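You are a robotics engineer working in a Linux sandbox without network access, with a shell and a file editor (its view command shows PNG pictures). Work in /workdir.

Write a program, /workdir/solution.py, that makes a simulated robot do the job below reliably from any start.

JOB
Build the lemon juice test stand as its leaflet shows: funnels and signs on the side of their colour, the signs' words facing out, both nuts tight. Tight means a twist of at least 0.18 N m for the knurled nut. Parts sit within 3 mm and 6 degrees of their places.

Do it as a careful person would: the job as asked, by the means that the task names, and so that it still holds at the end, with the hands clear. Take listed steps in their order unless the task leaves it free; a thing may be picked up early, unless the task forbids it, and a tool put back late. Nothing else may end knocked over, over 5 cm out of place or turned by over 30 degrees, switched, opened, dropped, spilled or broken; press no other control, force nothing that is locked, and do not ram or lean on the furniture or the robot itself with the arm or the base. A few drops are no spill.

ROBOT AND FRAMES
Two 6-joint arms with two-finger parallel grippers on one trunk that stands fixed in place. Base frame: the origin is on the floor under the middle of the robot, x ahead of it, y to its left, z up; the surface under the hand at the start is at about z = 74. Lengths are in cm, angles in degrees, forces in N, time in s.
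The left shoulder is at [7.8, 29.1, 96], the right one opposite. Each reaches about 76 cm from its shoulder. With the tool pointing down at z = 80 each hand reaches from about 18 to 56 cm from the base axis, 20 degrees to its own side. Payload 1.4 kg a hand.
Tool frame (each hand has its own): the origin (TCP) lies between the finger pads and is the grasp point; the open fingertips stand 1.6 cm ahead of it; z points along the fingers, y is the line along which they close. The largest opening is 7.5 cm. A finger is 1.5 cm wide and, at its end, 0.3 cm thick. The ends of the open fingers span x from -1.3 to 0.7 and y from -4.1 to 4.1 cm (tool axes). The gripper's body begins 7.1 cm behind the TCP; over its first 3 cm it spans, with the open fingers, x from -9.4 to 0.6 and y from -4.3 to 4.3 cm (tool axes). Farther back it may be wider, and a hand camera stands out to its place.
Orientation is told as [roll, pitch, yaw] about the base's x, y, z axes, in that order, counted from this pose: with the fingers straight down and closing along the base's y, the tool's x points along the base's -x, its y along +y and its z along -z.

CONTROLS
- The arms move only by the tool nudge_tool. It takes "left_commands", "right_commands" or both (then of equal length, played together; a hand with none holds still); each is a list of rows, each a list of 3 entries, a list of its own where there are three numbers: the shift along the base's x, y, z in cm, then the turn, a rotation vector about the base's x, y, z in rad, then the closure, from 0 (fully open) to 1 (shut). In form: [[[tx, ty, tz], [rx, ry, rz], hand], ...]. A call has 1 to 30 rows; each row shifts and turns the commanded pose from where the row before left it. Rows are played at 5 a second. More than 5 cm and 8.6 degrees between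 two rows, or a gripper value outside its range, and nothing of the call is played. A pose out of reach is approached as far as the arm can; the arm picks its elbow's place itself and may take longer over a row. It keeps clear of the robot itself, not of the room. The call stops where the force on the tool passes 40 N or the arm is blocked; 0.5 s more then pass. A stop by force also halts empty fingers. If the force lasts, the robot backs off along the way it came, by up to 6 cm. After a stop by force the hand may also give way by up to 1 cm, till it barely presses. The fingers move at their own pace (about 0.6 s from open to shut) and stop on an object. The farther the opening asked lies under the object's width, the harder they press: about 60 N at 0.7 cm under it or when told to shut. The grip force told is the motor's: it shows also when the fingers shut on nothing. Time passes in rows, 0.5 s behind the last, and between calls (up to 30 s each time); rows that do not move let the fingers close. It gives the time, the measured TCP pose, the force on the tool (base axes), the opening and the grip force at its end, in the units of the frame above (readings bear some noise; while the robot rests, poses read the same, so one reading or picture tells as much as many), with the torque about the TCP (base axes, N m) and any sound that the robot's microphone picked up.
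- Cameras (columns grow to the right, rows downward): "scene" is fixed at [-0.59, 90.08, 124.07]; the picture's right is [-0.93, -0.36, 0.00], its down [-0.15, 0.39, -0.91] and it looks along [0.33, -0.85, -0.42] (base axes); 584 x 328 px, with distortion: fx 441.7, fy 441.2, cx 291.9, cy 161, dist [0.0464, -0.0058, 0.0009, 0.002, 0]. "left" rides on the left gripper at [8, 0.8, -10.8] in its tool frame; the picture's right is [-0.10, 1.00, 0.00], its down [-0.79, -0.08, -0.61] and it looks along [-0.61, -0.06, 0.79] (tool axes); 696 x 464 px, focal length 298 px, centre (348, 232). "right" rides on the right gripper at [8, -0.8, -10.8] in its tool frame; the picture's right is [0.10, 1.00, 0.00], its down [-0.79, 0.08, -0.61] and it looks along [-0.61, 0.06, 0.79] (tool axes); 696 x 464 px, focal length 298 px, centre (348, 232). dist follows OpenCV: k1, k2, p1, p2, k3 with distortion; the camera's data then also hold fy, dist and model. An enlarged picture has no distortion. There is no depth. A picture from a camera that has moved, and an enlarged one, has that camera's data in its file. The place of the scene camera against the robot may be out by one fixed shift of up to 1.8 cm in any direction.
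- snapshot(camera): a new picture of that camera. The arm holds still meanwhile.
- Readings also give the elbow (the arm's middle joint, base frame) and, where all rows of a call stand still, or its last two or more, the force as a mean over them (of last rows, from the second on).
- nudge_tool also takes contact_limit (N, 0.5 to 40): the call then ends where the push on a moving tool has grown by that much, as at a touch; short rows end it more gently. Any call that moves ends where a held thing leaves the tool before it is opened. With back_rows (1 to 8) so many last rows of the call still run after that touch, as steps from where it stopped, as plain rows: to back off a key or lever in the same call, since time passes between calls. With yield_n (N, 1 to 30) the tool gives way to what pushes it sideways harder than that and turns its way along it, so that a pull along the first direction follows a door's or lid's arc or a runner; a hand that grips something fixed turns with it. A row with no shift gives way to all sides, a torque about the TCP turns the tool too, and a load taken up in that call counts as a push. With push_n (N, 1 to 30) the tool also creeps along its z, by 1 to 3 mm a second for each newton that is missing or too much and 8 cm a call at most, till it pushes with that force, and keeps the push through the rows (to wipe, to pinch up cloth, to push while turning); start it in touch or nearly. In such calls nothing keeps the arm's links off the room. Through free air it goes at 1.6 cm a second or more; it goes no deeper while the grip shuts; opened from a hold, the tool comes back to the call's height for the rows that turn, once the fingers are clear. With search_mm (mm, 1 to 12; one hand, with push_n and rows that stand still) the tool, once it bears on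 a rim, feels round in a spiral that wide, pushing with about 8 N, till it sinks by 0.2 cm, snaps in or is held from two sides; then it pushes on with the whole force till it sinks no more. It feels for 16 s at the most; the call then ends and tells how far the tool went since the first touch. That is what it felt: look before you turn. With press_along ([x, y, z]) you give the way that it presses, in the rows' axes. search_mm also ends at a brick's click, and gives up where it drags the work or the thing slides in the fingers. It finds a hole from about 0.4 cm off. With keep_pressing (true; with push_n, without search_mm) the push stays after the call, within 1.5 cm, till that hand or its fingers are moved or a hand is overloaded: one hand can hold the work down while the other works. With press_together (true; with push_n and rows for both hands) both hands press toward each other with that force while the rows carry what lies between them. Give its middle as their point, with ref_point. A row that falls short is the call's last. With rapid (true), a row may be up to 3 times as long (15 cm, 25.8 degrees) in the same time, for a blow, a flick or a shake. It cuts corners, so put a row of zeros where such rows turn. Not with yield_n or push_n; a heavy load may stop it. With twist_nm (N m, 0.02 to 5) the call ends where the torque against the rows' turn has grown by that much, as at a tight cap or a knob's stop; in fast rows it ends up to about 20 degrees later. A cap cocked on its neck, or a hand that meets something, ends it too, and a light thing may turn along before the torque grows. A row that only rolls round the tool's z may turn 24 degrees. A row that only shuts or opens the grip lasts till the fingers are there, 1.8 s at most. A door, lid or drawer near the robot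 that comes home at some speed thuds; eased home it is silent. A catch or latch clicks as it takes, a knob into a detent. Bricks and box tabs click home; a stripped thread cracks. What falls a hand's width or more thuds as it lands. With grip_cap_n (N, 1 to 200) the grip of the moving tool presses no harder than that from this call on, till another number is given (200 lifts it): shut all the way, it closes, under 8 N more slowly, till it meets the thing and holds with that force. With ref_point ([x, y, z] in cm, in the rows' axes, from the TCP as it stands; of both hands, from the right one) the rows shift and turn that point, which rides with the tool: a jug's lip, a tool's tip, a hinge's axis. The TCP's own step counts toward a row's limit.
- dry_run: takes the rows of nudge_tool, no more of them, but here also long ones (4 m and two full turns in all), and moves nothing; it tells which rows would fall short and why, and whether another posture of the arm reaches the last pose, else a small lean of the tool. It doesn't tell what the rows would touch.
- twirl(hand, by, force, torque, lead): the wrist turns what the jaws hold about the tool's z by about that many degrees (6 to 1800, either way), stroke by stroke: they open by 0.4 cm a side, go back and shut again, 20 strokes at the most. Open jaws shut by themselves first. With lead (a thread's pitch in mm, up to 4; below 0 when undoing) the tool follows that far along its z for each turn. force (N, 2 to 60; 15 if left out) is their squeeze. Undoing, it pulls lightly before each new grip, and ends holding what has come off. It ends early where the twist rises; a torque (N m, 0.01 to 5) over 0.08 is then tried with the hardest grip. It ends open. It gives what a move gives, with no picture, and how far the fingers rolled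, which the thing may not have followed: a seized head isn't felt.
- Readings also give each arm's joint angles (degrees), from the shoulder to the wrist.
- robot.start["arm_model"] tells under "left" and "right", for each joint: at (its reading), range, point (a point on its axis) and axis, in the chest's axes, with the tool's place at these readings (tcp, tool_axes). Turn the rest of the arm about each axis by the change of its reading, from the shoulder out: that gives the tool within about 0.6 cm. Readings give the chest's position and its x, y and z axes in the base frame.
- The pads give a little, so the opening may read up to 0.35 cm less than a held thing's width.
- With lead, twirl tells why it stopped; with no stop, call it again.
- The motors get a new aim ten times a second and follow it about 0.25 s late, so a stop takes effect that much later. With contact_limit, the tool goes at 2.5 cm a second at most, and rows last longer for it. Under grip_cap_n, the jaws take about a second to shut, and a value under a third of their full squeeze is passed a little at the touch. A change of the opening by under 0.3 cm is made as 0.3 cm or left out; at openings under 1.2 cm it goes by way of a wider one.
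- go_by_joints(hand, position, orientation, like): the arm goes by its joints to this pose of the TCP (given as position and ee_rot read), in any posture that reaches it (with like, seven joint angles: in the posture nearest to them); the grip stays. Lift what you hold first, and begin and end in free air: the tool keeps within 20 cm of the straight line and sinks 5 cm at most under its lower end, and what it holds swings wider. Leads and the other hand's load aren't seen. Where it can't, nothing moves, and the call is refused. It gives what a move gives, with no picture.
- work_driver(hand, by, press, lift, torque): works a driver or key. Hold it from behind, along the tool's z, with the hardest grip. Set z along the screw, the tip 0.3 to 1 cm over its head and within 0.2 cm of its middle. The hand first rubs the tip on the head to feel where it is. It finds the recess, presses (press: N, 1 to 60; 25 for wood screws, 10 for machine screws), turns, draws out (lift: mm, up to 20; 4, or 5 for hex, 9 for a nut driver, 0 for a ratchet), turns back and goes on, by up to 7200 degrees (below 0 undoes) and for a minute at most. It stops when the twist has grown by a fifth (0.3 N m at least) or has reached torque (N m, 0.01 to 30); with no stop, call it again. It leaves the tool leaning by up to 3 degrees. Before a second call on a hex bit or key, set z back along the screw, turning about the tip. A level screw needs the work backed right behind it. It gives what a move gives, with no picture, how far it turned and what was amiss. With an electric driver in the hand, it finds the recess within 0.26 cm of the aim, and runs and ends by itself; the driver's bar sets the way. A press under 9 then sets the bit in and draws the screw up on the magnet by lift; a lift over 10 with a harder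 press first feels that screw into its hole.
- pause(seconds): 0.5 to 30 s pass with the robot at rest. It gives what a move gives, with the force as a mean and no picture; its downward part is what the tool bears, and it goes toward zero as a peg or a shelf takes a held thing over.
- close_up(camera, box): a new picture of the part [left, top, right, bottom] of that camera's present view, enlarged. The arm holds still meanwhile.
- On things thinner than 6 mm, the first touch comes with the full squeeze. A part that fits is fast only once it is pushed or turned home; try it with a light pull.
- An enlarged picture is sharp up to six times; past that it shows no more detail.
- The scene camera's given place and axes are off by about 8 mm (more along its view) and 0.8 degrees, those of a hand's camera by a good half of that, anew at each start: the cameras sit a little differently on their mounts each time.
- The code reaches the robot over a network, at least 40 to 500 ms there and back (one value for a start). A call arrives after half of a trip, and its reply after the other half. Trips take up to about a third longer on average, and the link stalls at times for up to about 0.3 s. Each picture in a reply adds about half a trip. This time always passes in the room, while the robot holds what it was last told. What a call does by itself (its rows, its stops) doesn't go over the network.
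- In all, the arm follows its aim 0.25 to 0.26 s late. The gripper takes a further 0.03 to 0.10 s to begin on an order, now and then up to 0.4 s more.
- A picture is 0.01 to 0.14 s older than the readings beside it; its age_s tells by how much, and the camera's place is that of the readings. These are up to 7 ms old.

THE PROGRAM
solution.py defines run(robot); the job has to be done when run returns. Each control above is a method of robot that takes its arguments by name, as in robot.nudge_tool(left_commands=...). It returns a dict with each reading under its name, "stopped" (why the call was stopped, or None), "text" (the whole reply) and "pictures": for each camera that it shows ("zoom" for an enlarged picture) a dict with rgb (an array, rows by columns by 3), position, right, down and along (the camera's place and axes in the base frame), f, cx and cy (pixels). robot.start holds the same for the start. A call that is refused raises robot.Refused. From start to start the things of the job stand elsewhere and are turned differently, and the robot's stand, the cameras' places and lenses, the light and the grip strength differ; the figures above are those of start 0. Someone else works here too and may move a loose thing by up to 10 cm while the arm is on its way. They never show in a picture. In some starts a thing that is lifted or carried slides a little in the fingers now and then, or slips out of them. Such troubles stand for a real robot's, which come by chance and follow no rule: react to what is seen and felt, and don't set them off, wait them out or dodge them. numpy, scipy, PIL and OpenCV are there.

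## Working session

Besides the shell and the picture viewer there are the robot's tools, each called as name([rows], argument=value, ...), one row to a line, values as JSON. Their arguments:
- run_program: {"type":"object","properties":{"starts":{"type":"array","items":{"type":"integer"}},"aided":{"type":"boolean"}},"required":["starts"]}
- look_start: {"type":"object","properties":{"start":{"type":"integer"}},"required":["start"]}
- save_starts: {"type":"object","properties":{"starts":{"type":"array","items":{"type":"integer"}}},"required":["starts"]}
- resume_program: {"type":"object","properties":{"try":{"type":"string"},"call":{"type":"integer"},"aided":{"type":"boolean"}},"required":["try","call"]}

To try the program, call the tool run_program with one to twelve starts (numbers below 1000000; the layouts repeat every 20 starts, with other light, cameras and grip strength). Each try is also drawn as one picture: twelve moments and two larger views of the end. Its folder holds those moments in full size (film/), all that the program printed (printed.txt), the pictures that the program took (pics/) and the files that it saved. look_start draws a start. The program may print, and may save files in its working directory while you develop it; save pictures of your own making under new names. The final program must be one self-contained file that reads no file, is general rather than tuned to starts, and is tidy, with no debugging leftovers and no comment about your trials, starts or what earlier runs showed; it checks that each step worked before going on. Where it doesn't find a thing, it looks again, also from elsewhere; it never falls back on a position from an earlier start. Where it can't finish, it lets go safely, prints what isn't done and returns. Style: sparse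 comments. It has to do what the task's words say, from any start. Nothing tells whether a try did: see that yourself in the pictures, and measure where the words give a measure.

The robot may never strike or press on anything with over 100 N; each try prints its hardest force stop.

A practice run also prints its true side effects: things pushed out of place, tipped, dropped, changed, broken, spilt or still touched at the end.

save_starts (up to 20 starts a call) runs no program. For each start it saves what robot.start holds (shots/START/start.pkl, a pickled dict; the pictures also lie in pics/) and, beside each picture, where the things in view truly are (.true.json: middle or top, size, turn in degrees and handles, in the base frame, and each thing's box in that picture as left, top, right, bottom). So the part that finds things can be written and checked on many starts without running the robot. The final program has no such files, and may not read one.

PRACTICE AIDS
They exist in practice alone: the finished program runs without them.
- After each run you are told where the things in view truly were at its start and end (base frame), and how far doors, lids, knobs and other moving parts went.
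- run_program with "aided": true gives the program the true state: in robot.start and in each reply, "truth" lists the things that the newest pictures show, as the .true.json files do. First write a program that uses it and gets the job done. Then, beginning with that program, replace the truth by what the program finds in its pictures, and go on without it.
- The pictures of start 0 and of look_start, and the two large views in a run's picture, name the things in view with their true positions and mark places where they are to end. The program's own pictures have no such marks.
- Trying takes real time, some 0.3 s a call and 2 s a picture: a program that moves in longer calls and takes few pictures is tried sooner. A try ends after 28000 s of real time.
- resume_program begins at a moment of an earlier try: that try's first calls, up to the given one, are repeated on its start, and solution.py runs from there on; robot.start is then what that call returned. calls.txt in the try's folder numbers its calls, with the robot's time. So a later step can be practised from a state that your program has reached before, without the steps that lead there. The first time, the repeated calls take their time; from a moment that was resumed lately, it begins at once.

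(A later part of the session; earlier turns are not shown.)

```bash
cd /workdir && cat src/c_shapes.py src/d_vision.py
```

```text
# ---------------------------------------------------------------- shapes of the parts and of the hand

def edge(a, b, n, inset=0.1):
    """Edge samples: rows of a point and the direction of the edge there."""
    a, b = np.array(a, float), np.array(b, float)
    inset = min(inset, 0.5 / norm(b - a))
    points = a + np.linspace(inset, 1 - inset, n)[:, None] * (b - a)
    return np.hstack([points, np.tile((b - a) / norm(b - a), (n, 1))])


def frame(hx, hy, z, counts, x=0.0, y=0.0):
    c = [(x - hx, y - hy, z), (x + hx, y - hy, z), (x + hx, y + hy, z), (x - hx, y + hy, z)]
    return np.vstack([edge(c[i], c[(i + 1) % 4], counts[i % 2]) for i in range(4)])


def uprights(hx, hy, z0, z1, n, x=0.0, y=0.0):
    return np.vstack([edge((x + i * hx, y + j * hy, z0), (x + i * hx, y + j * hy, z1), n)
                      for i in (-1, 1) for j in (-1, 1)])


def circle(r, z, n, x=0.0, y=0.0):
    return np.hstack([ring(r, z, n, x, y), ring(1, 0, n)[:, [1, 0, 2]] * [-1, 1, 0]])


def grid(xs, ys, zs):
    return np.array(list(itertools.product(xs, ys, zs)), float)


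class Shape:
    """A part with its origin in the middle of its foot. flanks are round walls, as (r0, z0, r1, z1);
    spots are places that show its colour; it looks the same after a turn by period (0: any turn)."""

    def __init__(self, solids, edges, spots, flanks=(), period=0):
        self.solids, self.edges, self.spots = solids, np.vstack(edges), spots
        self.flanks, self.period = flanks, period
        corners = np.vstack([s.corners for s in solids])
        self.height, self.radius = corners[:, 2].max(), norm(corners[:, :2]).max()
        self.skin = np.vstack([s.skin(1.3) for s in solids])

    def outline(self, eye):
        found = [self.edges]
        for r0, z0, r1, z1 in self.flanks:
            c = (r0 + (r1 - r0) / (z1 - z0) * (eye[2] - z0)) / max(norm(eye[:2]), 1e-6)
            if abs(c) < 0.95:
                for a in np.arctan2(eye[1], eye[0]) + np.arccos(c) * np.array([1, -1]):
                    u = np.array([np.cos(a), np.sin(a)])
                    found.append(edge([*r0 * u, z0], [*r1 * u, z1], int(2.5 * np.hypot(z1 - z0, r1 - r0)) + 1))
        return np.vstack(found)


SLAB_TOP, SLOT_X, SLOT_Y, SOCKET_X, RING_X, ROW_Y = 2.2, 10.8, -4.2, 12.5, 5.2, 1.0
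POST_WOOD, POST_TOP, BRIDGE_TOP, FUNNEL_TOP, NUT_TOP = 11.8, 14.0, 1.2, 5.4, 1.6
CONE_PROFILE = [(2.2, 0), (2.25, 1.5), (2.05, 2.8), (1.45, 4.1), (0.5, 5.1)]


def make_shapes():
    both = (-1, 1)
    slab = Shape(
        [block((-14.8, 14.8), (-6, 6), (0, SLAB_TOP))],
        [frame(14.8, 6, SLAB_TOP, (36, 14))]
        + [frame(2.86, 0.26, SLAB_TOP, (9, 1), s * SLOT_X, SLOT_Y) for s in both]
        + [frame(0.945, 0.945, SLAB_TOP, (4, 4), s * SOCKET_X, ROW_Y) for s in both]
        + [circle(r, SLAB_TOP, 28, s * RING_X, ROW_Y) for s in both for r in (2.675, 2.13)],
        grid((-13.8, -9.5, -1.5, 1.5, 9.5, 13.8), (-5.3, -2, 4.8), [SLAB_TOP]), period=360)
    bridge = Shape(
        [block((-14.2, 14.2), (-2.8, 2.8), (0, BRIDGE_TOP))],
        [frame(14.2, 2.8, z, (30, 8)) for z in (0, BRIDGE_TOP)]
        + [circle(r, BRIDGE_TOP, n, s * x, 0) for s in both for r, x, n in ((1.85, RING_X, 28), (0.37, SOCKET_X, 10))],
        grid((-13.5, -11, -8.5, -2, 0, 2, 8.5, 11, 13.5), (-2.1, 0, 2.1), [BRIDGE_TOP]), period=180)
    sign = Shape(
        [block((-2.8, 2.8), (-0.2, 0.2), (0, 4.6))],
        [frame(2.8, 0.18, 4.58, (12, 0)), uprights(2.8, 0.15, 0.1, 4.6, 14), frame(2.8, 0.2, 0.08, (12, 0))],
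        np.vstack([grid((-2.4, -1.2, 0, 1.2, 2.4), [0], (1.5, 4.3)), grid((-2.5, 2.5), [0], (2.4, 3.4))]), period=360)
    post = Shape(
        [block((-0.9, 0.9), (-0.9, 0.9), (0, POST_WOOD)), drum((0.3, POST_WOOD), (0.3, POST_TOP))],
        [uprights(0.9, 0.9, 0.1, POST_WOOD, 16), frame(0.9, 0.9, POST_WOOD, (4, 4)), frame(0.9, 0.9, 0.1, (5, 5))],
        grid([0], [0], np.linspace(3.5, 11, 10)), [(0.3, POST_WOOD, 0.3, POST_TOP)], 90)
    glass = Shape(
        [drum((1.9, 0), (2.2, 7.6))],
        [circle(2.2, 7.6, 40), circle(2.0, 7.6, 30), circle(1.9, 0, 36)],
        np.vstack([ring(1.2, z, 5) for z in (1.2, 3, 5, 6.8)]), [(1.9, 0, 2.2, 7.6)])
    nut = Shape(
        [drum((1.27, 0), (1.27, NUT_TOP))],
        [circle(1.24, NUT_TOP, 36), circle(0.345, NUT_TOP, 20), circle(1.25, 0, 36)],
        np.vstack([ring(0.8, NUT_TOP, 8), ring(0.6, 0.5, 4)]), [(1.27, 0, 1.27, NUT_TOP)])
    funnel = Shape(
        [drum((1.8, 0), (1.8, 2)), drum((1.8, 2), (4.25, 4.2), (4.25, FUNNEL_TOP)),
         block((-0.65, 0.65), (-6.15, -4.1), (4.3, FUNNEL_TOP))],
        [circle(4.25, FUNNEL_TOP, 48), circle(3.9, FUNNEL_TOP, 36), circle(4.25, 4.2, 36), circle(1.8, 0, 28),
         frame(0.65, 0.95, FUNNEL_TOP, (4, 6), 0, -5.2), frame(0.65, 0.95, 4.3, (4, 6), 0, -5.2)],
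        ring(3.4, 5.0, 14), [(1.8, 0, 1.8, 2), (1.8, 2, 4.25, 4.2)], 360)
    sieve = Shape(
        [drum((3.8, 0), (4.3, 1.0), (4.3, 1.29)), block((-0.68, 0.68), (-0.68, 0.68), (1, 3.2))],
        [circle(4.3, 1.29, 56), circle(3.54, 1.29, 40), frame(0.506, 0.506, 3.2, (4, 4)),
         uprights(0.68, 0.68, 1.3, 3.0, 5)],
        np.vstack([ring(3.9, 1.29, 12), ring(1.8, 0.5, 6)]), period=90)
    cone = Shape(
        [drum(*CONE_PROFILE, (0.1, 5.4))], [circle(2.2, 0, 48)],
        np.vstack([ring(1.6, 1, 6), ring(1.3, 3, 6), ring(0.3, 4.6, 2)]),
        [(*a, *b) for a, b in zip(CONE_PROFILE, CONE_PROFILE[1:])])
    rack = Shape(
        [block((-8.5, 8.5), (-5, 5), (0, 2.4))], [frame(8.5, 5, 2.4, (20, 12)), frame(8.5, 5, 0, (20, 12))],
        grid([0], [0], [2.4]), period=360)
    return dict(slab=slab, bridge=bridge, sign=sign, post=post, glass=glass, nut=nut,
                funnel=funnel, sieve=sieve, cone=cone, rack=rack)


SHAPES = make_shapes()


def finger_back(z):
    return -0.67 - 0.95 * (1.6 - z)


def finger_thickness(z):
    return np.interp(z, (-7.1, -6, -1, 1.6), (2.4, 2.2, 0.6, 0.25))


def finger_solid(z0, z1, s):
    return Solid([(x, s * y, z) for z in (z0, z1) for x in (finger_back(z), 0.6) for y in (0, finger_thickness(z))])


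FINGERS = {s: [finger_solid(1.6, -1, s), finger_solid(-1, -7.1, s)] for s in (-1, 1)}
PALM = block((-9.4, 0.8), (-5.5, 5.5), (-13, -7))
WRIST = block((-8.4, -0.4), (-4, 4), (-24, -13))


def hand_solids(T, opening):
    return [(PALM, T), (WRIST, T)] + [(f, T @ shift(y=s * opening / 2)) for s in (-1, 1) for f in FINGERS[s]]


def finger_edges(opening):
    """The outline of both fingertips as the hand's own camera sees it."""
    found = []
    for s in (-1, 1):
        y = s * (opening / 2 + 0.12)
        found += [edge((finger_back(1.6), y, 1.6), (finger_back(-2), y, -2), 14),
                  edge((finger_back(1.6), y, 1.6), (0.6, y, 1.6), 6, 0.2),
                  edge((0.6, y, 1.6), (0.6, y + s * 0.25, 1.6), 4, 0.35),
                  edge((0.6, y + s * 0.25, 1.6), (0.6, y + s * 0.6, -1), 12)]
    return np.vstack(found)


def hand_balls(side, opening):
    """Balls (x, y, z, radius, 1 for the fingers' ends) that fill the hand and its camera."""
    balls = []
    for z in (1.5, 0.7, -0.2, -1.2, -2.4, -3.8, -5.3):
        half = finger_thickness(z) / 2
        for x in np.linspace(0.6 - half, finger_back(z) + half, 2 if z > 1 else 3 if z > -2 else 4):
            balls += [(x, s * (opening / 2 + half), z, half, z > -2) for s in (-1, 1)]
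    balls += [(x, y, z, 1.6, 0) for x in (-7.8, -5.5, -3.2, -0.9) for y in (-4.2, -1.4, 1.4, 4.2) for z in (-8.7, -11.2)]
    balls += [(-4.4, 0, z, 4, 0) for z in (-13.5, -17)]
    balls += [(8.6, 0.8 * side, -11.6, 1.8, 0)] + [(8.6 - d, 0.8 * side, -11.6 - 0.45 * d, 0.9, 0) for d in (2, 4, 6, 8)]
    return np.array(balls)


class Part:
    def __init__(self, kind, pose, colour=None):
        self.kind, self.pose, self.colour = kind, pose, colour or kind
        self.shape = SHAPES[kind]
        self.name = f"{colour} {kind}" if colour else kind
        self.seat = None
        self.done = False

    def solids(self, pose=None):
        return [(s, self.pose if pose is None else pose) for s in self.shape.solids]


# ---------------------------------------------------------------- fitting shapes to pictures

def sample(image, uv):
    uv = np.asarray(uv, np.float32)
    flat = uv.reshape(-1, 2)
    padded = np.resize(flat, (-(-len(flat) // 1000), 1000, 2))
    out = cv2.remap(image, padded, None, cv2.INTER_LINEAR, borderMode=cv2.BORDER_REPLICATE)
    return out.reshape((-1,) + image.shape[2:])[:len(flat)].reshape(uv.shape[:-1] + image.shape[2:])


class View:
    """A picture of a hand's camera, with the place it was taken from."""

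    def __init__(self, picture, arm, hands):
        self.rgb = picture["rgb"]
        self.f, self.centre = picture["f"], np.array([picture["cx"], picture["cy"]]) - 0.5
        self.arm, self.posture, self.hands = arm, arm.posture, hands
        self.set_pose(arm.tool @ arm.camera_mount())

    def set_pose(self, pose):
        self.pose, self.inverse, self.eye = pose, inv(pose), pose[:3, 3]

    def project(self, points):
        p = apply(self.inverse, points)
        return p[..., :2] / np.maximum(p[..., 2:], 0.5) * self.f + self.centre

    def inside(self, uv, border=3):
        return ((uv > border) & (uv < np.array(self.rgb.shape[1::-1]) - 1 - border)).all(-1)

    def sees(self, points, solids, slack=-0.15):
        seen = np.ones(len(points), bool)
        for solid, T in solids:
            back = inv(T)
            seen &= ~solid.hides(apply(back, self.eye), apply(back, points), -slack)
        return seen

    def scale(self, point):
        return self.f / norm(point - self.eye)

    def smooth(self):
        return cv2.GaussianBlur(self.rgb.astype(np.float32), (0, 0), 0.7)


class Fit:
    """Finds the pose at which a shape's edges lie on the edges in some views.

    The pose may depart from the guess by spread @ z, with z of unit variance.
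    """

    def __init__(self, shape, guess, spread, views, others=(), search=True):
        self.shape, self.guess, self.views = shape, guess, views
        self.spread = np.diag(spread) if np.ndim(spread) == 1 else spread
        self.blockers = [list(others) + v.hands for v in views]
        self.images = [v.smooth() for v in views]
        starts = [(np.zeros(6), 2)] + [(z, 0) for z in (self.search() if search else [])]
        self.match, self.count, self.z, self.doubt = max(
            (self.refine(*start) for start in starts), key=lambda fit: fit[0] - 0.002 * fit[2] @ fit[2])
        self.pose = self.pose_at(self.z)

    def pose_at(self, z):
        return moved(self.guess, z @ self.spread.T)

    def samples(self, T):
        """For each view, the visible edge samples in the shape's frame."""
        found = []
        for view, blockers in zip(self.views, self.blockers):
            eye = apply(inv(T), view.eye)
            E = self.shape.outline(eye)
            for solid in self.shape.solids:
                E = E[~solid.hides(eye, E[:, :3], -0.04)]
            P = apply(T, E[:, :3])
            found.append(E[view.inside(view.project(P), 5) & view.sees(P, blockers, -0.1)])
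        return found

    @staticmethod
    def across(view, T, E):
        u = view.project(apply(T, E[:, :3]))
        t = view.project(apply(T, E[:, :3] + 0.01 * E[:, 3:])) - u
        t /= norm(t)[..., None] + 1e-12
        return u, t[..., ::-1] * [1, -1]

    def search(self):
        rng = np.random.default_rng(0)
        sets = [(v, E[::len(E) // 70 + 1]) for v, E in zip(self.views, self.samples(self.guess)) if len(E) > 8]
        if not sets:
            return []
        maps = [self.edge_maps(v) for v, _ in sets]
        zs = np.vstack([np.zeros(6), rng.normal(size=(2500, 6)) * 1.15])
        for blur, keep in ((2.6, 40), (1.6, 12), (0.9, 1)):
            poses, score = self.pose_at(zs), 0
            for (view, E), (zoom, layers) in zip(sets, maps):
                u, n = self.across(view, poses, E)
                layer = np.round(np.arctan2(n[..., 1], n[..., 0]) * 8 / np.pi).astype(int) % 8
                soft = cv2.GaussianBlur(cv2.dilate(layers, np.ones((3, 3)), iterations=int(blur)), (0, 0), blur)
                pixel = np.clip(np.round((u + 0.5) * zoom - 0.5), 0, np.array(soft.shape[1::-1]) - 1).astype(int)
                score = score + soft[pixel[..., 1], pixel[..., 0], layer].sum(1)
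            score = score / sum(len(E) for _, E in sets) - 0.003 * (zs ** 2).sum(1)
            best = zs[np.argsort(-score)[:keep]]
            jitter = min(0.4, 0.09 * blur / np.abs(self.spread[:3]).max())
            zs = np.vstack([best, best[rng.integers(keep, size=1200)] + rng.normal(size=(1200, 6)) * jitter])
        return best

    def edge_maps(self, view):
        zoom = min(1.0, 10 / view.scale(self.guess[:3, 3]))
        image = cv2.resize(view.smooth(), None, fx=zoom, fy=zoom, interpolation=cv2.INTER_AREA)
        gy, gx = np.gradient(np.log(image + 15), axis=(0, 1))
        xx, xy, yy = (gx * gx).sum(-1), (gx * gy).sum(-1), (gy * gy).sum(-1)
        strength, way = np.sqrt(xx + yy), np.arctan2(2 * xy, xx - yy)
        facing = np.maximum(np.cos(way[..., None] - np.arange(8, dtype=np.float32) * np.float32(np.pi / 4)), 0)
        return zoom, (strength ** 2 / (strength ** 2 + 0.06 ** 2))[..., None] * facing

    def nearest_edges(self, image, u, n, reach):
        s = np.arange(-reach - 1, reach + 1.01, 0.5)
        along = n[:, ::-1] * [1, -1]
        line = sum(sample(image, (u + k * along)[:, None] + s[:, None] * n[:, None]) for k in (-2, -0.7, 0.7, 2)) / 4
        step = norm(line[:, 2:] - line[:, :-2])
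        contrast = step / (norm(line[:, 1:-1]) + 25)
        s, rows = s[1:-1], np.arange(len(u))
        peak = (step[:, 1:-1] >= step[:, :-2]) & (step[:, 1:-1] >= step[:, 2:])
        worth = np.sqrt(contrast[:, 1:-1]) * np.exp(-(s[1:-1] / reach) ** 2) * peak
        i = worth.argmax(1) + 1
        a, b, c = step[rows, i - 1], step[rows, i], step[rows, i + 1]
        offset = s[i] + 0.25 * np.clip((a - c) / np.minimum(a - 2 * b + c, -1e-6), -1, 1)
        strength = contrast[rows, i] * (worth.max(1) > 0)
        return offset, strength ** 2 / (strength ** 2 + 0.02 ** 2)

    def refine(self, z, skip):
        """From a start near the answer: the share of edges that match, their number, z and its doubt."""
        for width in (0.3, 0.22, 0.15, 0.1, 0.07, 0.07)[skip:]:
            poses = self.pose_at(z + np.vstack([np.zeros(6), 1e-3 * np.eye(6)]))
            rows = []
            for view, image, E in zip(self.views, self.images, self.samples(poses[0])):
                if len(E):
                    u, n = self.across(view, poses, E)
                    scale = view.scale(poses[0, :3, 3])
                    reach = max(width * scale, 1.5 + 8 * width)
                    offset, weight = self.nearest_edges(image, u[0], n[0], reach)
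                    slope = ((u[1:] - u[0]) * n[0]).sum(-1).T / 1e-3
                    noise = np.hypot(0.5, 0.015 * scale)
                    rows.append(np.column_stack([slope / noise, offset / noise, weight, np.full(len(E), reach / noise / 4)]))
            if not rows:
                return 0.0, 0, z, np.full(6, np.inf)
            rows = np.vstack(rows)
            A, b, weight, soft = rows[:, :6], rows[:, 6], rows[:, 7], rows[:, 8]
            dz = np.zeros(6)
            for _ in range(5):
                w = 0.3 * weight / (1 + ((b - A @ dz) / soft) ** 2)
                H = A.T @ (A * w[:, None]) + np.eye(6)
                dz = np.linalg.solve(H, A.T @ (w * b) - z)
            z = z + dz
        match = float(np.mean(weight * np.exp(-0.5 * ((b - A @ dz) / 1.5) ** 2)))
        return match, len(rows), z, np.sqrt(np.diag(self.spread @ np.linalg.inv(H) @ self.spread.T))


def spread_in(frame_pose, pose, sigmas):
    """A spread given along the axes of, and about the origin of, another frame."""
    R, arm = frame_pose[:3, :3], pose[:3, 3] - frame_pose[:3, 3]
    L = np.zeros((6, 6))
    L[:3, :3], L[3:, 3:] = R, R
    L[:3, 3:] = np.radians(np.cross(R.T, arm).T)
    return L * sigmas
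```

```bash
cd /workdir && cat src/e_room.py src/f_calib.py src/g_find.py
```

```text
# ---------------------------------------------------------------- keeping clear of things

PLATFORM = block((-30, 14.5), (-42, 42), (60, 91))
TIP_ALLOWANCE = 0.8
TRAVEL_GAP = 2.5


class Room:
    """What is known to stand where, and ways for an arm through it."""

    def __init__(self, robot):
        self.robot = robot
        self.arms = [Arm(robot, "left"), Arm(robot, "right")]
        self.parts = []
        self.fixtures = [(block((18, 100), (-70, 70), (60, 89)), np.eye(4))]

    def other(self, arm):
        return self.arms[arm is self.arms[0]]

    def solids(self, without=()):
        held = [arm.load[0] for arm in self.arms if arm.load]
        return [s for p in self.parts if p not in without and p not in held for s in p.solids()]

    @staticmethod
    def balls(arm, q, opening, load=None):
        elbow, pitch, wrist, tool = (shift(*arm.errors[6:9]) @ T for T in chain(arm.side, q + arm.errors[:6]))
        hand = hand_balls(arm.side, opening)
        t = np.linspace(0, 1, 5)[:, None]
        links = elbow[:, None, :3, 3] * (1 - t) + pitch[:, None, :3, 3] * t
        centres = [apply(tool, hand[:, :3]), links, wrist[:, None, :3, 3]]
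        radii = [hand[:, 3] - TIP_ALLOWANCE * hand[:, 4], np.full(6, 4.2)]
        if load:
            part, held = load
            centres.append(apply(tool @ held, part.shape.skin))
            radii.append(np.zeros(len(part.shape.skin)))
        return np.concatenate(centres, 1), np.concatenate(radii)

    def clearance(self, arm, q, opening, load=None, without=(), extra=(), partner=False):
        """For each posture the least gap to anything, counted up to 4 cm."""
        centres, radii = self.balls(arm, np.atleast_2d(q), opening, load)
        gap = np.minimum(centres[..., 2] - TABLE - radii, 4)
        radii = np.broadcast_to(radii, gap.shape)
        for solid, T in self.solids(without) + self.fixtures + [(PLATFORM, np.eye(4))] + list(extra):
            near = norm(centres - apply(T, solid.middle)) < solid.radius + radii + 4
            if near.any():
                gap[near] = np.minimum(gap[near], solid.distance(apply(inv(T), centres[near])) - radii[near])
        gap = gap.min(1)
        if partner:
            mate = self.other(arm)
            there, sizes = self.balls(mate, mate.q[None], mate.opening, mate.load)
            apart = norm(centres[:, ::3, None] - there[0, ::2]) - radii[:, ::3, None] - sizes[::2]
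            gap = np.minimum(gap, apart.min((1, 2)) - 3)
        return gap

    def lifted(self, arm, q, height):
        """The posture about so much higher, drawn back as far as reach demands."""
        T = arm.tool_at(q)
        back = np.radians(q[0])
        ways = arm.joints(shift(*-np.outer([np.cos(back), np.sin(back)], np.arange(0, 20, 2)), height) @ T)
        good = leeway(ways) > 1
        return ways[good.argmax()] if good.any() else None

    def route(self, arm, goal):
        def gaps(q):
            return self.clearance(arm, q, arm.opening, arm.load, partner=True)

        def detours():
            heights = (3, 6, 10, 15, 21)
            ups = [[[]] + [[q] for q in (self.lifted(arm, end, h) for h in heights) if q is not None]
                   for end in (arm.q, goal)]
            plain = [(a, b) for a in ups[0] for b in ups[1]]
            yield sorted((a + b for a, b in plain), key=length)
            rng = np.random.default_rng(1)
            places = shift(*rng.uniform([24, -10, 94], [46, 42, 112], (400, 3)).T * [[1], [arm.side], [1]])
            vias = arm.joints(places @ pointing(rng.uniform(-60, 60, 400), rng.uniform(0, 45, 400)))
            vias = vias[leeway(vias) > 2]
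            vias = vias[gaps(vias) > TRAVEL_GAP]
            picks = [plain[i] for i in rng.integers(len(plain), size=len(vias))]
            yield sorted((a + [via] + b for via, (a, b) in zip(vias, picks)), key=length)

        def length(vias):
            return np.abs(np.diff([arm.q, *vias, goal], axis=0)).max(1).sum()

        ends = gaps(np.array([arm.q, goal]))
        for group in detours():
            for vias in group:
                corners = np.array([arm.q, *vias, goal])
                q = np.vstack([np.linspace(a, b, int(np.abs(b - a).max() / 2) + 2) for a, b in zip(corners, corners[1:])])
                s = np.r_[0, np.cumsum(norm(np.diff(arm.tool_at(q)[:, :3, 3], axis=0)))]
                need = np.minimum(np.minimum(ends[0] + 0.2 * s, ends[1] + 0.2 * (s[-1] - s)), TRAVEL_GAP) - 0.3
                if (gaps(q[::4]) > need[::4]).all() and (gaps(q) > need).all():
                    return corners[1:]
        raise Trouble("no free way for the arm")

    def travel(self, arm, goal):
        if np.abs(goal - arm.q).max() > 0.5:
            reply = arm.follow(self.route(arm, goal), 2.4 if arm.load else 3.0)
            if reply["stopped"]:
                raise Trouble(reply["stopped"])

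    def park(self, arm):
        goal = arm.joints(shift(27, 37 * arm.side, 105) @ pointing(0, 5))
        if np.abs(goal - arm.q).max() > 4:
            self.travel(arm, goal)

    def look(self, arm, points=None):
        """A picture; with points, an enlarged one of the region they span."""
        hands = [s for a in self.arms for s in hand_solids(a.tool, a.width)]
        box = None
        if points is not None:
            seen = apply(inv(arm.tool @ arm.camera_mount()), points)
            uv = seen[:, :2] / np.maximum(seen[:, 2:], 1) * 298 + [348, 232]
            half = np.clip((np.ptp(uv, axis=0) / [1.5, 1]).max() / 2 + 12, 42, 232) * np.array([1.5, 1])
            middle = np.clip((uv.min(0) + uv.max(0)) / 2, half, [696, 464] - half)
            if half[1] < 200:
                box = [int(round(v)) for v in (*(middle - half), *(middle + half))]
        if box is None:
            return View(self.robot.snapshot(camera=arm.name)["pictures"][arm.name], arm, hands)
        return View(self.robot.close_up(camera=arm.name, box=box)["pictures"]["zoom"], arm, hands)

    def viewpoints(self, arm, point, distances, count=1500, seed=0):
        """Free postures whose camera has the point in the clear upper part of its picture."""
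        rng = np.random.default_rng(seed)
        bearing = np.degrees(np.arctan2(point[1] - 30 * arm.side, point[0] - 6))
        R = pointing(bearing + rng.uniform(-65, 65, count), rng.uniform(-8, 48, count))
        R = R @ turn(X, rng.uniform(-15, 15, count))
        ray = turn(Y, rng.uniform(-14, 14, count)) @ turn(X, rng.uniform(17, 25, count))
        seen = (R @ arm.camera_mount() @ ray @ shift(z=rng.uniform(*distances, count)))[:, :3, 3]
        q = arm.joints(shift(*(point - seen).T) @ R)
        q = q[(leeway(q) > 3) & (np.abs(q[:, 0]) < 65) & (q[:, 1] > -15)]
        return q[self.clearance(arm, q, arm.opening, arm.load) > TRAVEL_GAP] if len(q) else q


# ---------------------------------------------------------------- calibration on the slab

ERROR_SIZES = np.array([2.0] * 6 + [0.7] * 3 + [0.4] * 3 + [0.5] * 3)


def from_above(view, image, z, xs, ys):
    """The image as it lies on the level z, rows along x, and where that is in plain view."""
    points = np.stack(np.broadcast_arrays(xs[:, None], ys[None, :], z), -1)
    uv = view.project(points)
    return sample(image, uv), view.inside(uv) & (apply(view.inverse, points)[..., 2] > 5)


def chroma(rgb):
    log = np.log(rgb.astype(np.float32) + 8)
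    return np.stack([log[..., 0] - log[..., 1], log[..., 2] - log[..., 1], log[..., 1]], -1)


def slab_in(view):
    """The slab as one view shows it, found by its red and its blue ring."""
    cell = 0.3
    xs, ys = np.arange(22, 85, cell), np.arange(-35, 40, cell)
    tint, seen = from_above(view, chroma(view.smooth()), TABLE + SLAB_TOP, xs, ys)
    r = cell * np.hypot(*np.mgrid[-14:15, -14:15])
    band, around = np.abs(r - 2.4) < 0.4, (r < 1.4) | ((r > 3.3) & (r < 4))
    kernel = (band / band.sum() - around / around.sum()).astype(np.float32)
    peaks = []
    for strength in (tint[..., 0], tint[..., 1] - tint[..., 0]):
        score = cv2.filter2D(strength, -1, kernel) * ndimage.binary_erosion(seen, iterations=8)
        i, j = np.nonzero((score == ndimage.maximum_filter(score, 13)) & (score > 0.08))
        peaks.append([(score[a, b], np.array([xs[a], ys[b]])) for a, b in zip(i, j)])
    pairs = [(min(s, t), red, blue) for (s, red), (t, blue) in itertools.product(*peaks)
             if abs(norm(red - blue) - 2 * RING_X) < 1.6]
    for _, red, blue in sorted(pairs, key=lambda pair: -pair[0])[:3]:
        yaw = np.degrees(np.arctan2(*(red - blue)[::-1]))
        guess = standing(*(red + blue) / 2, TABLE, yaw) @ shift(y=-ROW_Y)
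        sight = guess[:3, 3] - view.eye
        spread = np.diag([0.25, 0.25, 0.25, 2.5, 2.5, 1.5])
        spread[:3, 2] = sight * 0.05
        fit = Fit(SHAPES["slab"], guess, spread, [view])
        if fit.match > 0.55 and fit.count > 170:
            return fit
    return None


def fingers_in(views):
    """The tool's pose in its camera, from the fingertips in the mean of several pictures."""
    first = views[0]
    arm = first.arm
    picture = dict(rgb=np.mean([v.rgb for v in views], 0), f=first.f, cx=first.centre[0] + 0.5, cy=first.centre[1] + 0.5)
    view = View(picture, arm, [])
    view.set_pose(arm.mount)
    shape = Shape([PALM], [finger_edges(FULL_OPENING)], None)
    fit = Fit(shape, np.eye(4), spread_in(arm.mount, np.eye(4), ERROR_SIZES[9:]), [view])
    return inv(arm.mount) @ fit.pose if fit.match > 0.5 else None


def calibrate(arms, sightings, fingers):
    """Sets the arms' errors so that all sightings agree on one level slab, and returns its pose."""
    def slab_by(view, seen, errors):
        return view.arm.tool_at(view.posture, errors) @ view.arm.camera_mount(errors) @ seen

    def residuals(x):
        errors = dict(zip(arms, x[3:].reshape(2, 15)))
        slab = standing(x[0], x[1], TABLE, x[2])
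        found = np.array([slab_by(view, seen, errors[view.arm]) for view, seen in sightings])
        out = [(step_to(slab, found) / [0.08, 0.08, 0.08, 0.3, 0.3, 0.15]).ravel()]
        for arm in arms:
            out.append(errors[arm] / ERROR_SIZES)
            if fingers.get(arm) is not None:
                tips = shift(z=1.0)
                out.append(step_to(tips, arm.camera_mount(errors[arm]) @ fingers[arm] @ tips) / [0.03, 0.03, 0.03, 1, 1.5, 0.3])
        return np.concatenate(out)

    first = slab_by(*sightings[0], sightings[0][0].arm.errors)
    x = np.r_[first[:2, 3], yaw_of(first), arms[0].errors, arms[1].errors]
    x = least_squares(residuals, least_squares(residuals, x).x, loss="soft_l1", f_scale=2).x
    for arm, errors in zip(arms, x[3:].reshape(2, 15)):
        arm.errors = errors
    return standing(x[0], x[1], TABLE, x[2])


def telling_postures(room, arm, slab, count):
    """Views of the slab that tell most about the arm's errors, in a short order."""
    q = room.viewpoints(arm, apply(slab, [0, 0, SLAB_TOP]), (30, 56), 6000)
    cameras = arm.tool_at(q) @ arm.camera_mount()
    ends = apply(inv(cameras) @ slab, grid((-14.8, 14.8), (-6, 6), [SLAB_TOP]))
    uv = ends[..., :2] / ends[..., 2:]
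    good = (np.abs(uv) < [1.05, 0.7]).all((1, 2)) & (uv[..., 1].max(1) < -0.05) & (uv[..., 1].min(1) > -0.68)
    good &= cameras[:, 2, 3] - TABLE > 0.5 * norm(cameras[:, :3, 3] - slab[:3, 3])
    q, seen = q[good], inv(cameras[good]) @ slab
    if not len(q):
        return []
    slopes = [step_to(slab, arm.tool_at(q, e) @ arm.camera_mount(e) @ seen) for e in arm.errors + np.diag(ERROR_SIZES) / 10]
    J = np.stack(slopes, -1) * 10 / np.array([0.08, 0.08, 0.08, 0.3, 0.3, 0.15])[:, None]
    gains, known, chosen = np.swapaxes(J, 1, 2) @ J, np.eye(15), []
    for _ in range(count):
        best = np.linalg.slogdet(known + gains)[1].argmax()
        known = known + gains[best]
        gains[np.abs(q - q[best]).max(1) < 12] = 0
        chosen.append(q[best])
    return sorted(chosen, key=lambda posture: posture[5])


# ---------------------------------------------------------------- finding things by colour

ANY = 9.0
# Ranges of log red/green, log blue/green and log green, each less that of the table's wood.
COLOURS = dict(
    table=((-0.05, 0.07), (-0.12, 0.07), (-ANY, ANY)),
    red=((0.35, ANY), (-0.15, ANY), (-ANY, ANY)),
    blue=((-ANY, -0.3), (0.45, ANY), (-ANY, ANY)),
    cone=((-ANY, -0.03), (-ANY, -0.4), (-ANY, ANY)),
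    nut=((-0.12, 0.45), (-ANY, -0.14), (-ANY, ANY)),
    bridge=((0.03, 0.26), (0.02, 0.28), (-1.3, -0.15)),
    post=((0.08, 0.32), (-0.12, 0.24), (-ANY, -0.5)),
    sieve=((-0.27, -0.1), (0.2, 0.45), (-0.9, ANY)),
    slab=((-0.27, -0.1), (0.2, 0.45), (-0.9, ANY)),
    glass=((-0.24, -0.025), (0.05, 0.4), (-0.8, ANY)))
RACK_SIGNS, RACK_POSTS = (4.4, -3.15, 1.4), (3.6, 2.65, 0.4)


def likeness(tint, colour):
    low, high = np.array(COLOURS[colour], np.float32).T
    return np.clip(0.5 + (np.minimum(tint - low, high - tint) / np.float32([0.03, 0.04, 0.2])).min(-1), 0, 1)


def wood_of(views):
    points = grid(np.arange(36, 62, 1.5), np.arange(-42, 52, 1.5), [TABLE])
    tints = []
    for view in views:
        uv = view.project(points)
        tints.append(chroma(sample(view.rgb, uv[view.inside(uv) & view.sees(points, view.hands, 0.5)])))
    return np.median(np.vstack(tints), 0)


def uncovered(view, solids, area=None):
    """1 where the picture shows none of the solids, none of the hands and nothing beyond the area."""
    mask = np.ones(view.rgb.shape[:2], np.uint8)
    if area:
        v, u = np.indices(mask.shape)
        rays = np.dstack([u - view.centre[0], v - view.centre[1], np.full(u.shape, view.f)]) @ view.pose[:3, :3].T
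        x, y, _ = (view.eye + rays * (TABLE - view.eye[2]) / np.minimum(rays[..., 2:], -1)).transpose(2, 0, 1)
        mask[(x < area[0]) | (x > area[1]) | (y < area[2]) | (y > area[3])] = 0
    for solid, T in view.hands + solids:
        corners = apply(T, solid.corners)
        if apply(view.inverse, corners)[:, 2].max() > 1:
            cv2.fillConvexPoly(mask, cv2.convexHull(view.project(corners).round().astype(np.int32)), 0)
    mask[[0, -1]] = mask[:, [0, -1]] = 0
    return cv2.erode(mask, np.ones((5, 5))).astype(np.float32)


class Poll:
    """Asks the views that have a point in sight whether they see a colour there."""

    def __init__(self, views, colour, solids, area=None):
        self.views, self.maps = views, []
        for view in views:
            mask = uncovered(view, solids, area)
            self.maps.append(np.dstack([likeness(chroma(view.smooth()) - view.arm.wood, colour) * mask, mask]))

    def __call__(self, points):
        """The share of the views that do, and the number of views."""
        both = sum(sample(m, np.clip(v.project(points), -9, 999)) for v, m in zip(self.views, self.maps))
        return both[..., 0] / (both[..., 1] + 0.05), both[..., 1]

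    def share(self, points):
        share, seen = self(points)
        return (share * seen).sum() / seen.sum() if seen.sum() >= 3 else np.nan


def peaks(poll, spots, area, solids, count, apart):
    """The likeliest places (score, x, y) in an area for a thing with these spots of colour."""
    xs, ys = np.arange(area[0], area[1], 0.5), np.arange(area[2], area[3], 0.5)
    cells = grid(xs, ys, [TABLE])
    likely = poll(cells[:, None] + spots[::len(spots) // 3 + 1])[0].mean(1) > 0.15
    score = np.zeros(len(cells))
    if likely.any():
        share, seen = poll(cells[likely, None] + spots)
        score[likely] = (share.mean(1) - 0.5 * share.std(1)) * (seen.mean(1) > 0.7)
    for solid, T in solids:
        score[solid.distance(apply(inv(T), cells + [0, 0, 1])) < 0.6] = 0
    score = ndimage.gaussian_filter(score.reshape(len(xs), len(ys)), 1).ravel()
    found = []
    for _ in range(count):
        near = norm(cells - cells[score.argmax()]) < apart
        top = np.maximum(score - 0.85 * score.max(), 0) * near + 1e-12
        found.append((score.max(), *(top @ cells[:, :2] / top.sum())))
        score[near] = 0
    return found


def best_views(views, shape, pose, solids, count):
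    def worth(view):
        points = apply(pose, shape.edges[::3, :3])
        seen = view.inside(view.project(points)) & view.sees(points, view.hands + solids)
        return seen.mean() ** 3 * view.scale(pose[:3, 3])
    return sorted(views, key=worth, reverse=True)[:count]


def tab_yaw(poll, pose):
    yaws = np.arange(0, 360, 3.0)
    tab = grid((-0.4, 0.4), (-5.0, -5.8), [4.9])
    share, body = (poll(apply(standing(*pose[:3, 3], yaws), tab * [wide, 1, 1]))[0] for wide in (1, 4))
    return yaws[ndimage.gaussian_filter1d(share.mean(1) - 0.4 * body.mean(1), 1.5, mode="wrap").argmax()]


def find_bridge(views, area, solids):
    xs, ys = np.arange(area[0], area[1], 0.4), np.arange(area[2], area[3], 0.4)
    cells = grid(xs, ys, [TABLE + BRIDGE_TOP])
    share, _ = Poll(views, "bridge", solids)(cells)
    labels, count = ndimage.label(ndimage.binary_opening(share.reshape(len(xs), len(ys)) > 0.5, iterations=2))
    labels, _ = ndimage.label(ndimage.binary_dilation(labels, iterations=5))
    inside = labels.ravel() * (share > 0.5)
    if not count or np.bincount(inside)[1:].max() < 300:
        return None
    points = cells[inside == np.bincount(inside)[1:].argmax() + 1, :2]
    middle, size, angle = cv2.minAreaRect(points.astype(np.float32))
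    guess = standing(*middle, TABLE, angle + 90 * (size[1] > size[0]))
    fit = Fit(SHAPES["bridge"], guess, [0.5, 0.5, 0.05, 0, 0, 2], best_views(views, SHAPES["bridge"], guess, solids, 3), solids)
    return fit.pose if fit.match > 0.25 else None


def find_rack(views, area, solids):
    spots = grid([0], (-1.5, 0, 1.5), (3.0, 5.6))
    found = [peaks(Poll(views, colour, solids), spots, area, solids, 3, 5) for colour in ("red", "blue")]
    best = None
    for red, blue in itertools.product(*found):
        between = np.subtract(blue[1:], red[1:])
        if min(red[0], blue[0]) > 0.15 and abs(norm(between) - 2 * RACK_SIGNS[0]) < 2.5:
            guess = standing(*np.add(red[1:], blue[1:]) / 2, TABLE, np.degrees(np.arctan2(*between[::-1])))
            guess = guess @ shift(y=-RACK_SIGNS[1])
            shape = loaded_rack()
            fit = Fit(shape, guess, [0.6, 0.8, 0.05, 0, 0, 5], best_views(views, shape, guess, solids, 4), solids)
            if fit.match > (best.match if best else 0.2):
                best = fit
    return best and best.pose


def rack_seats():
    return [(kind, colour, shift(s * x, y, z))
            for kind, colours, (x, y, z) in (("sign", ("red", "blue"), RACK_SIGNS), ("post", (None, None), RACK_POSTS))
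            for s, colour in zip((-1, 1), colours)]


def loaded_rack():
    rack = SHAPES["rack"]
    solids, edges = list(rack.solids), [rack.edges[::2]]
    for kind, _, T in rack_seats():
        solids += [Solid(apply(T, s.corners)) for s in SHAPES[kind].solids]
        edges.append(SHAPES[kind].edges + np.r_[T[:3, 3], 0, 0, 0])
    return Shape(solids, edges, None)


def find_table(views, slab):
    """The table's bounds (front, back, right, left), and solids for the walls and the leaflet."""
    xs, ys = np.arange(10, 115, 0.5), np.arange(-80, 85, 0.5)
    share, seen = Poll(views, "table", [])(grid(xs, ys, [TABLE]))
    share, seen = share.reshape(len(xs), len(ys)), seen.reshape(len(xs), len(ys))
    wood = ndimage.binary_opening(share > 0.45, iterations=2)
    rows, columns = xs[wood.sum(1) > 50], ys[wood.sum(0) > 30]
    bounds = rows.min(), rows.max(), columns.min(), columns.max()
    walls = [block((14, 130), (bounds[2] - 30, bounds[2]), (60, 170)), block((14, 130), (bounds[3], bounds[3] + 30), (60, 170))]
    behind = xs > apply(slab, SHAPES["slab"].solids[0].corners)[:, 0].max() + 5
    paper, _ = Poll(views, "slab", [])(grid(xs, ys, [TABLE]))
    paper = (paper.reshape(share.shape) > 0.5) & behind[:, None] & (xs < bounds[1] - 6)[:, None]
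    paper &= (ys > bounds[2] + 6) & (ys < bounds[3] - 6)
    labels, count = ndimage.label(ndimage.binary_opening(ndimage.binary_closing(paper, iterations=2), iterations=7))
    if count:
        i, j = np.nonzero(labels == np.bincount(labels.ravel())[1:].argmax() + 1)
        front = xs[i] < xs[i].min() + 13
        foot = cv2.convexHull(np.float32([xs[i], ys[j]]).T[front])[:, 0]
        walls.append(Solid([(x + dx, y, z) for x, y in foot for dx, z in ((-0.5, 72), (7, 106), (14, 72))]))
    return bounds, [(wall, np.eye(4)) for wall in walls]


def find_loose(views, part, area, table, solids, count=1):
    """Poses at which upright parts like this one stand on the table."""
    shape, poses = part.shape, []
    poll = Poll(views, part.colour, solids, table if part.kind == "glass" else None)
    for score, x, y in peaks(poll, shape.spots, area, solids, count + 2, 1.6 * shape.radius):
        guess = standing(x, y)
        if part.kind == "funnel":
            guess = standing(x, y, TABLE, tab_yaw(poll, guess))
        spread = [0.35, 0.35, 0.03, 0, 0, 4 * (part.kind == "funnel")]
        fit = Fit(shape, guess, spread, best_views(views, shape, guess, solids, 3), solids)
        if score > 0.35:
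            poses.append((score + fit.match, fit.pose))
    return [pose for _, pose in sorted(poses, key=lambda found: -found[0])[:count]]
```

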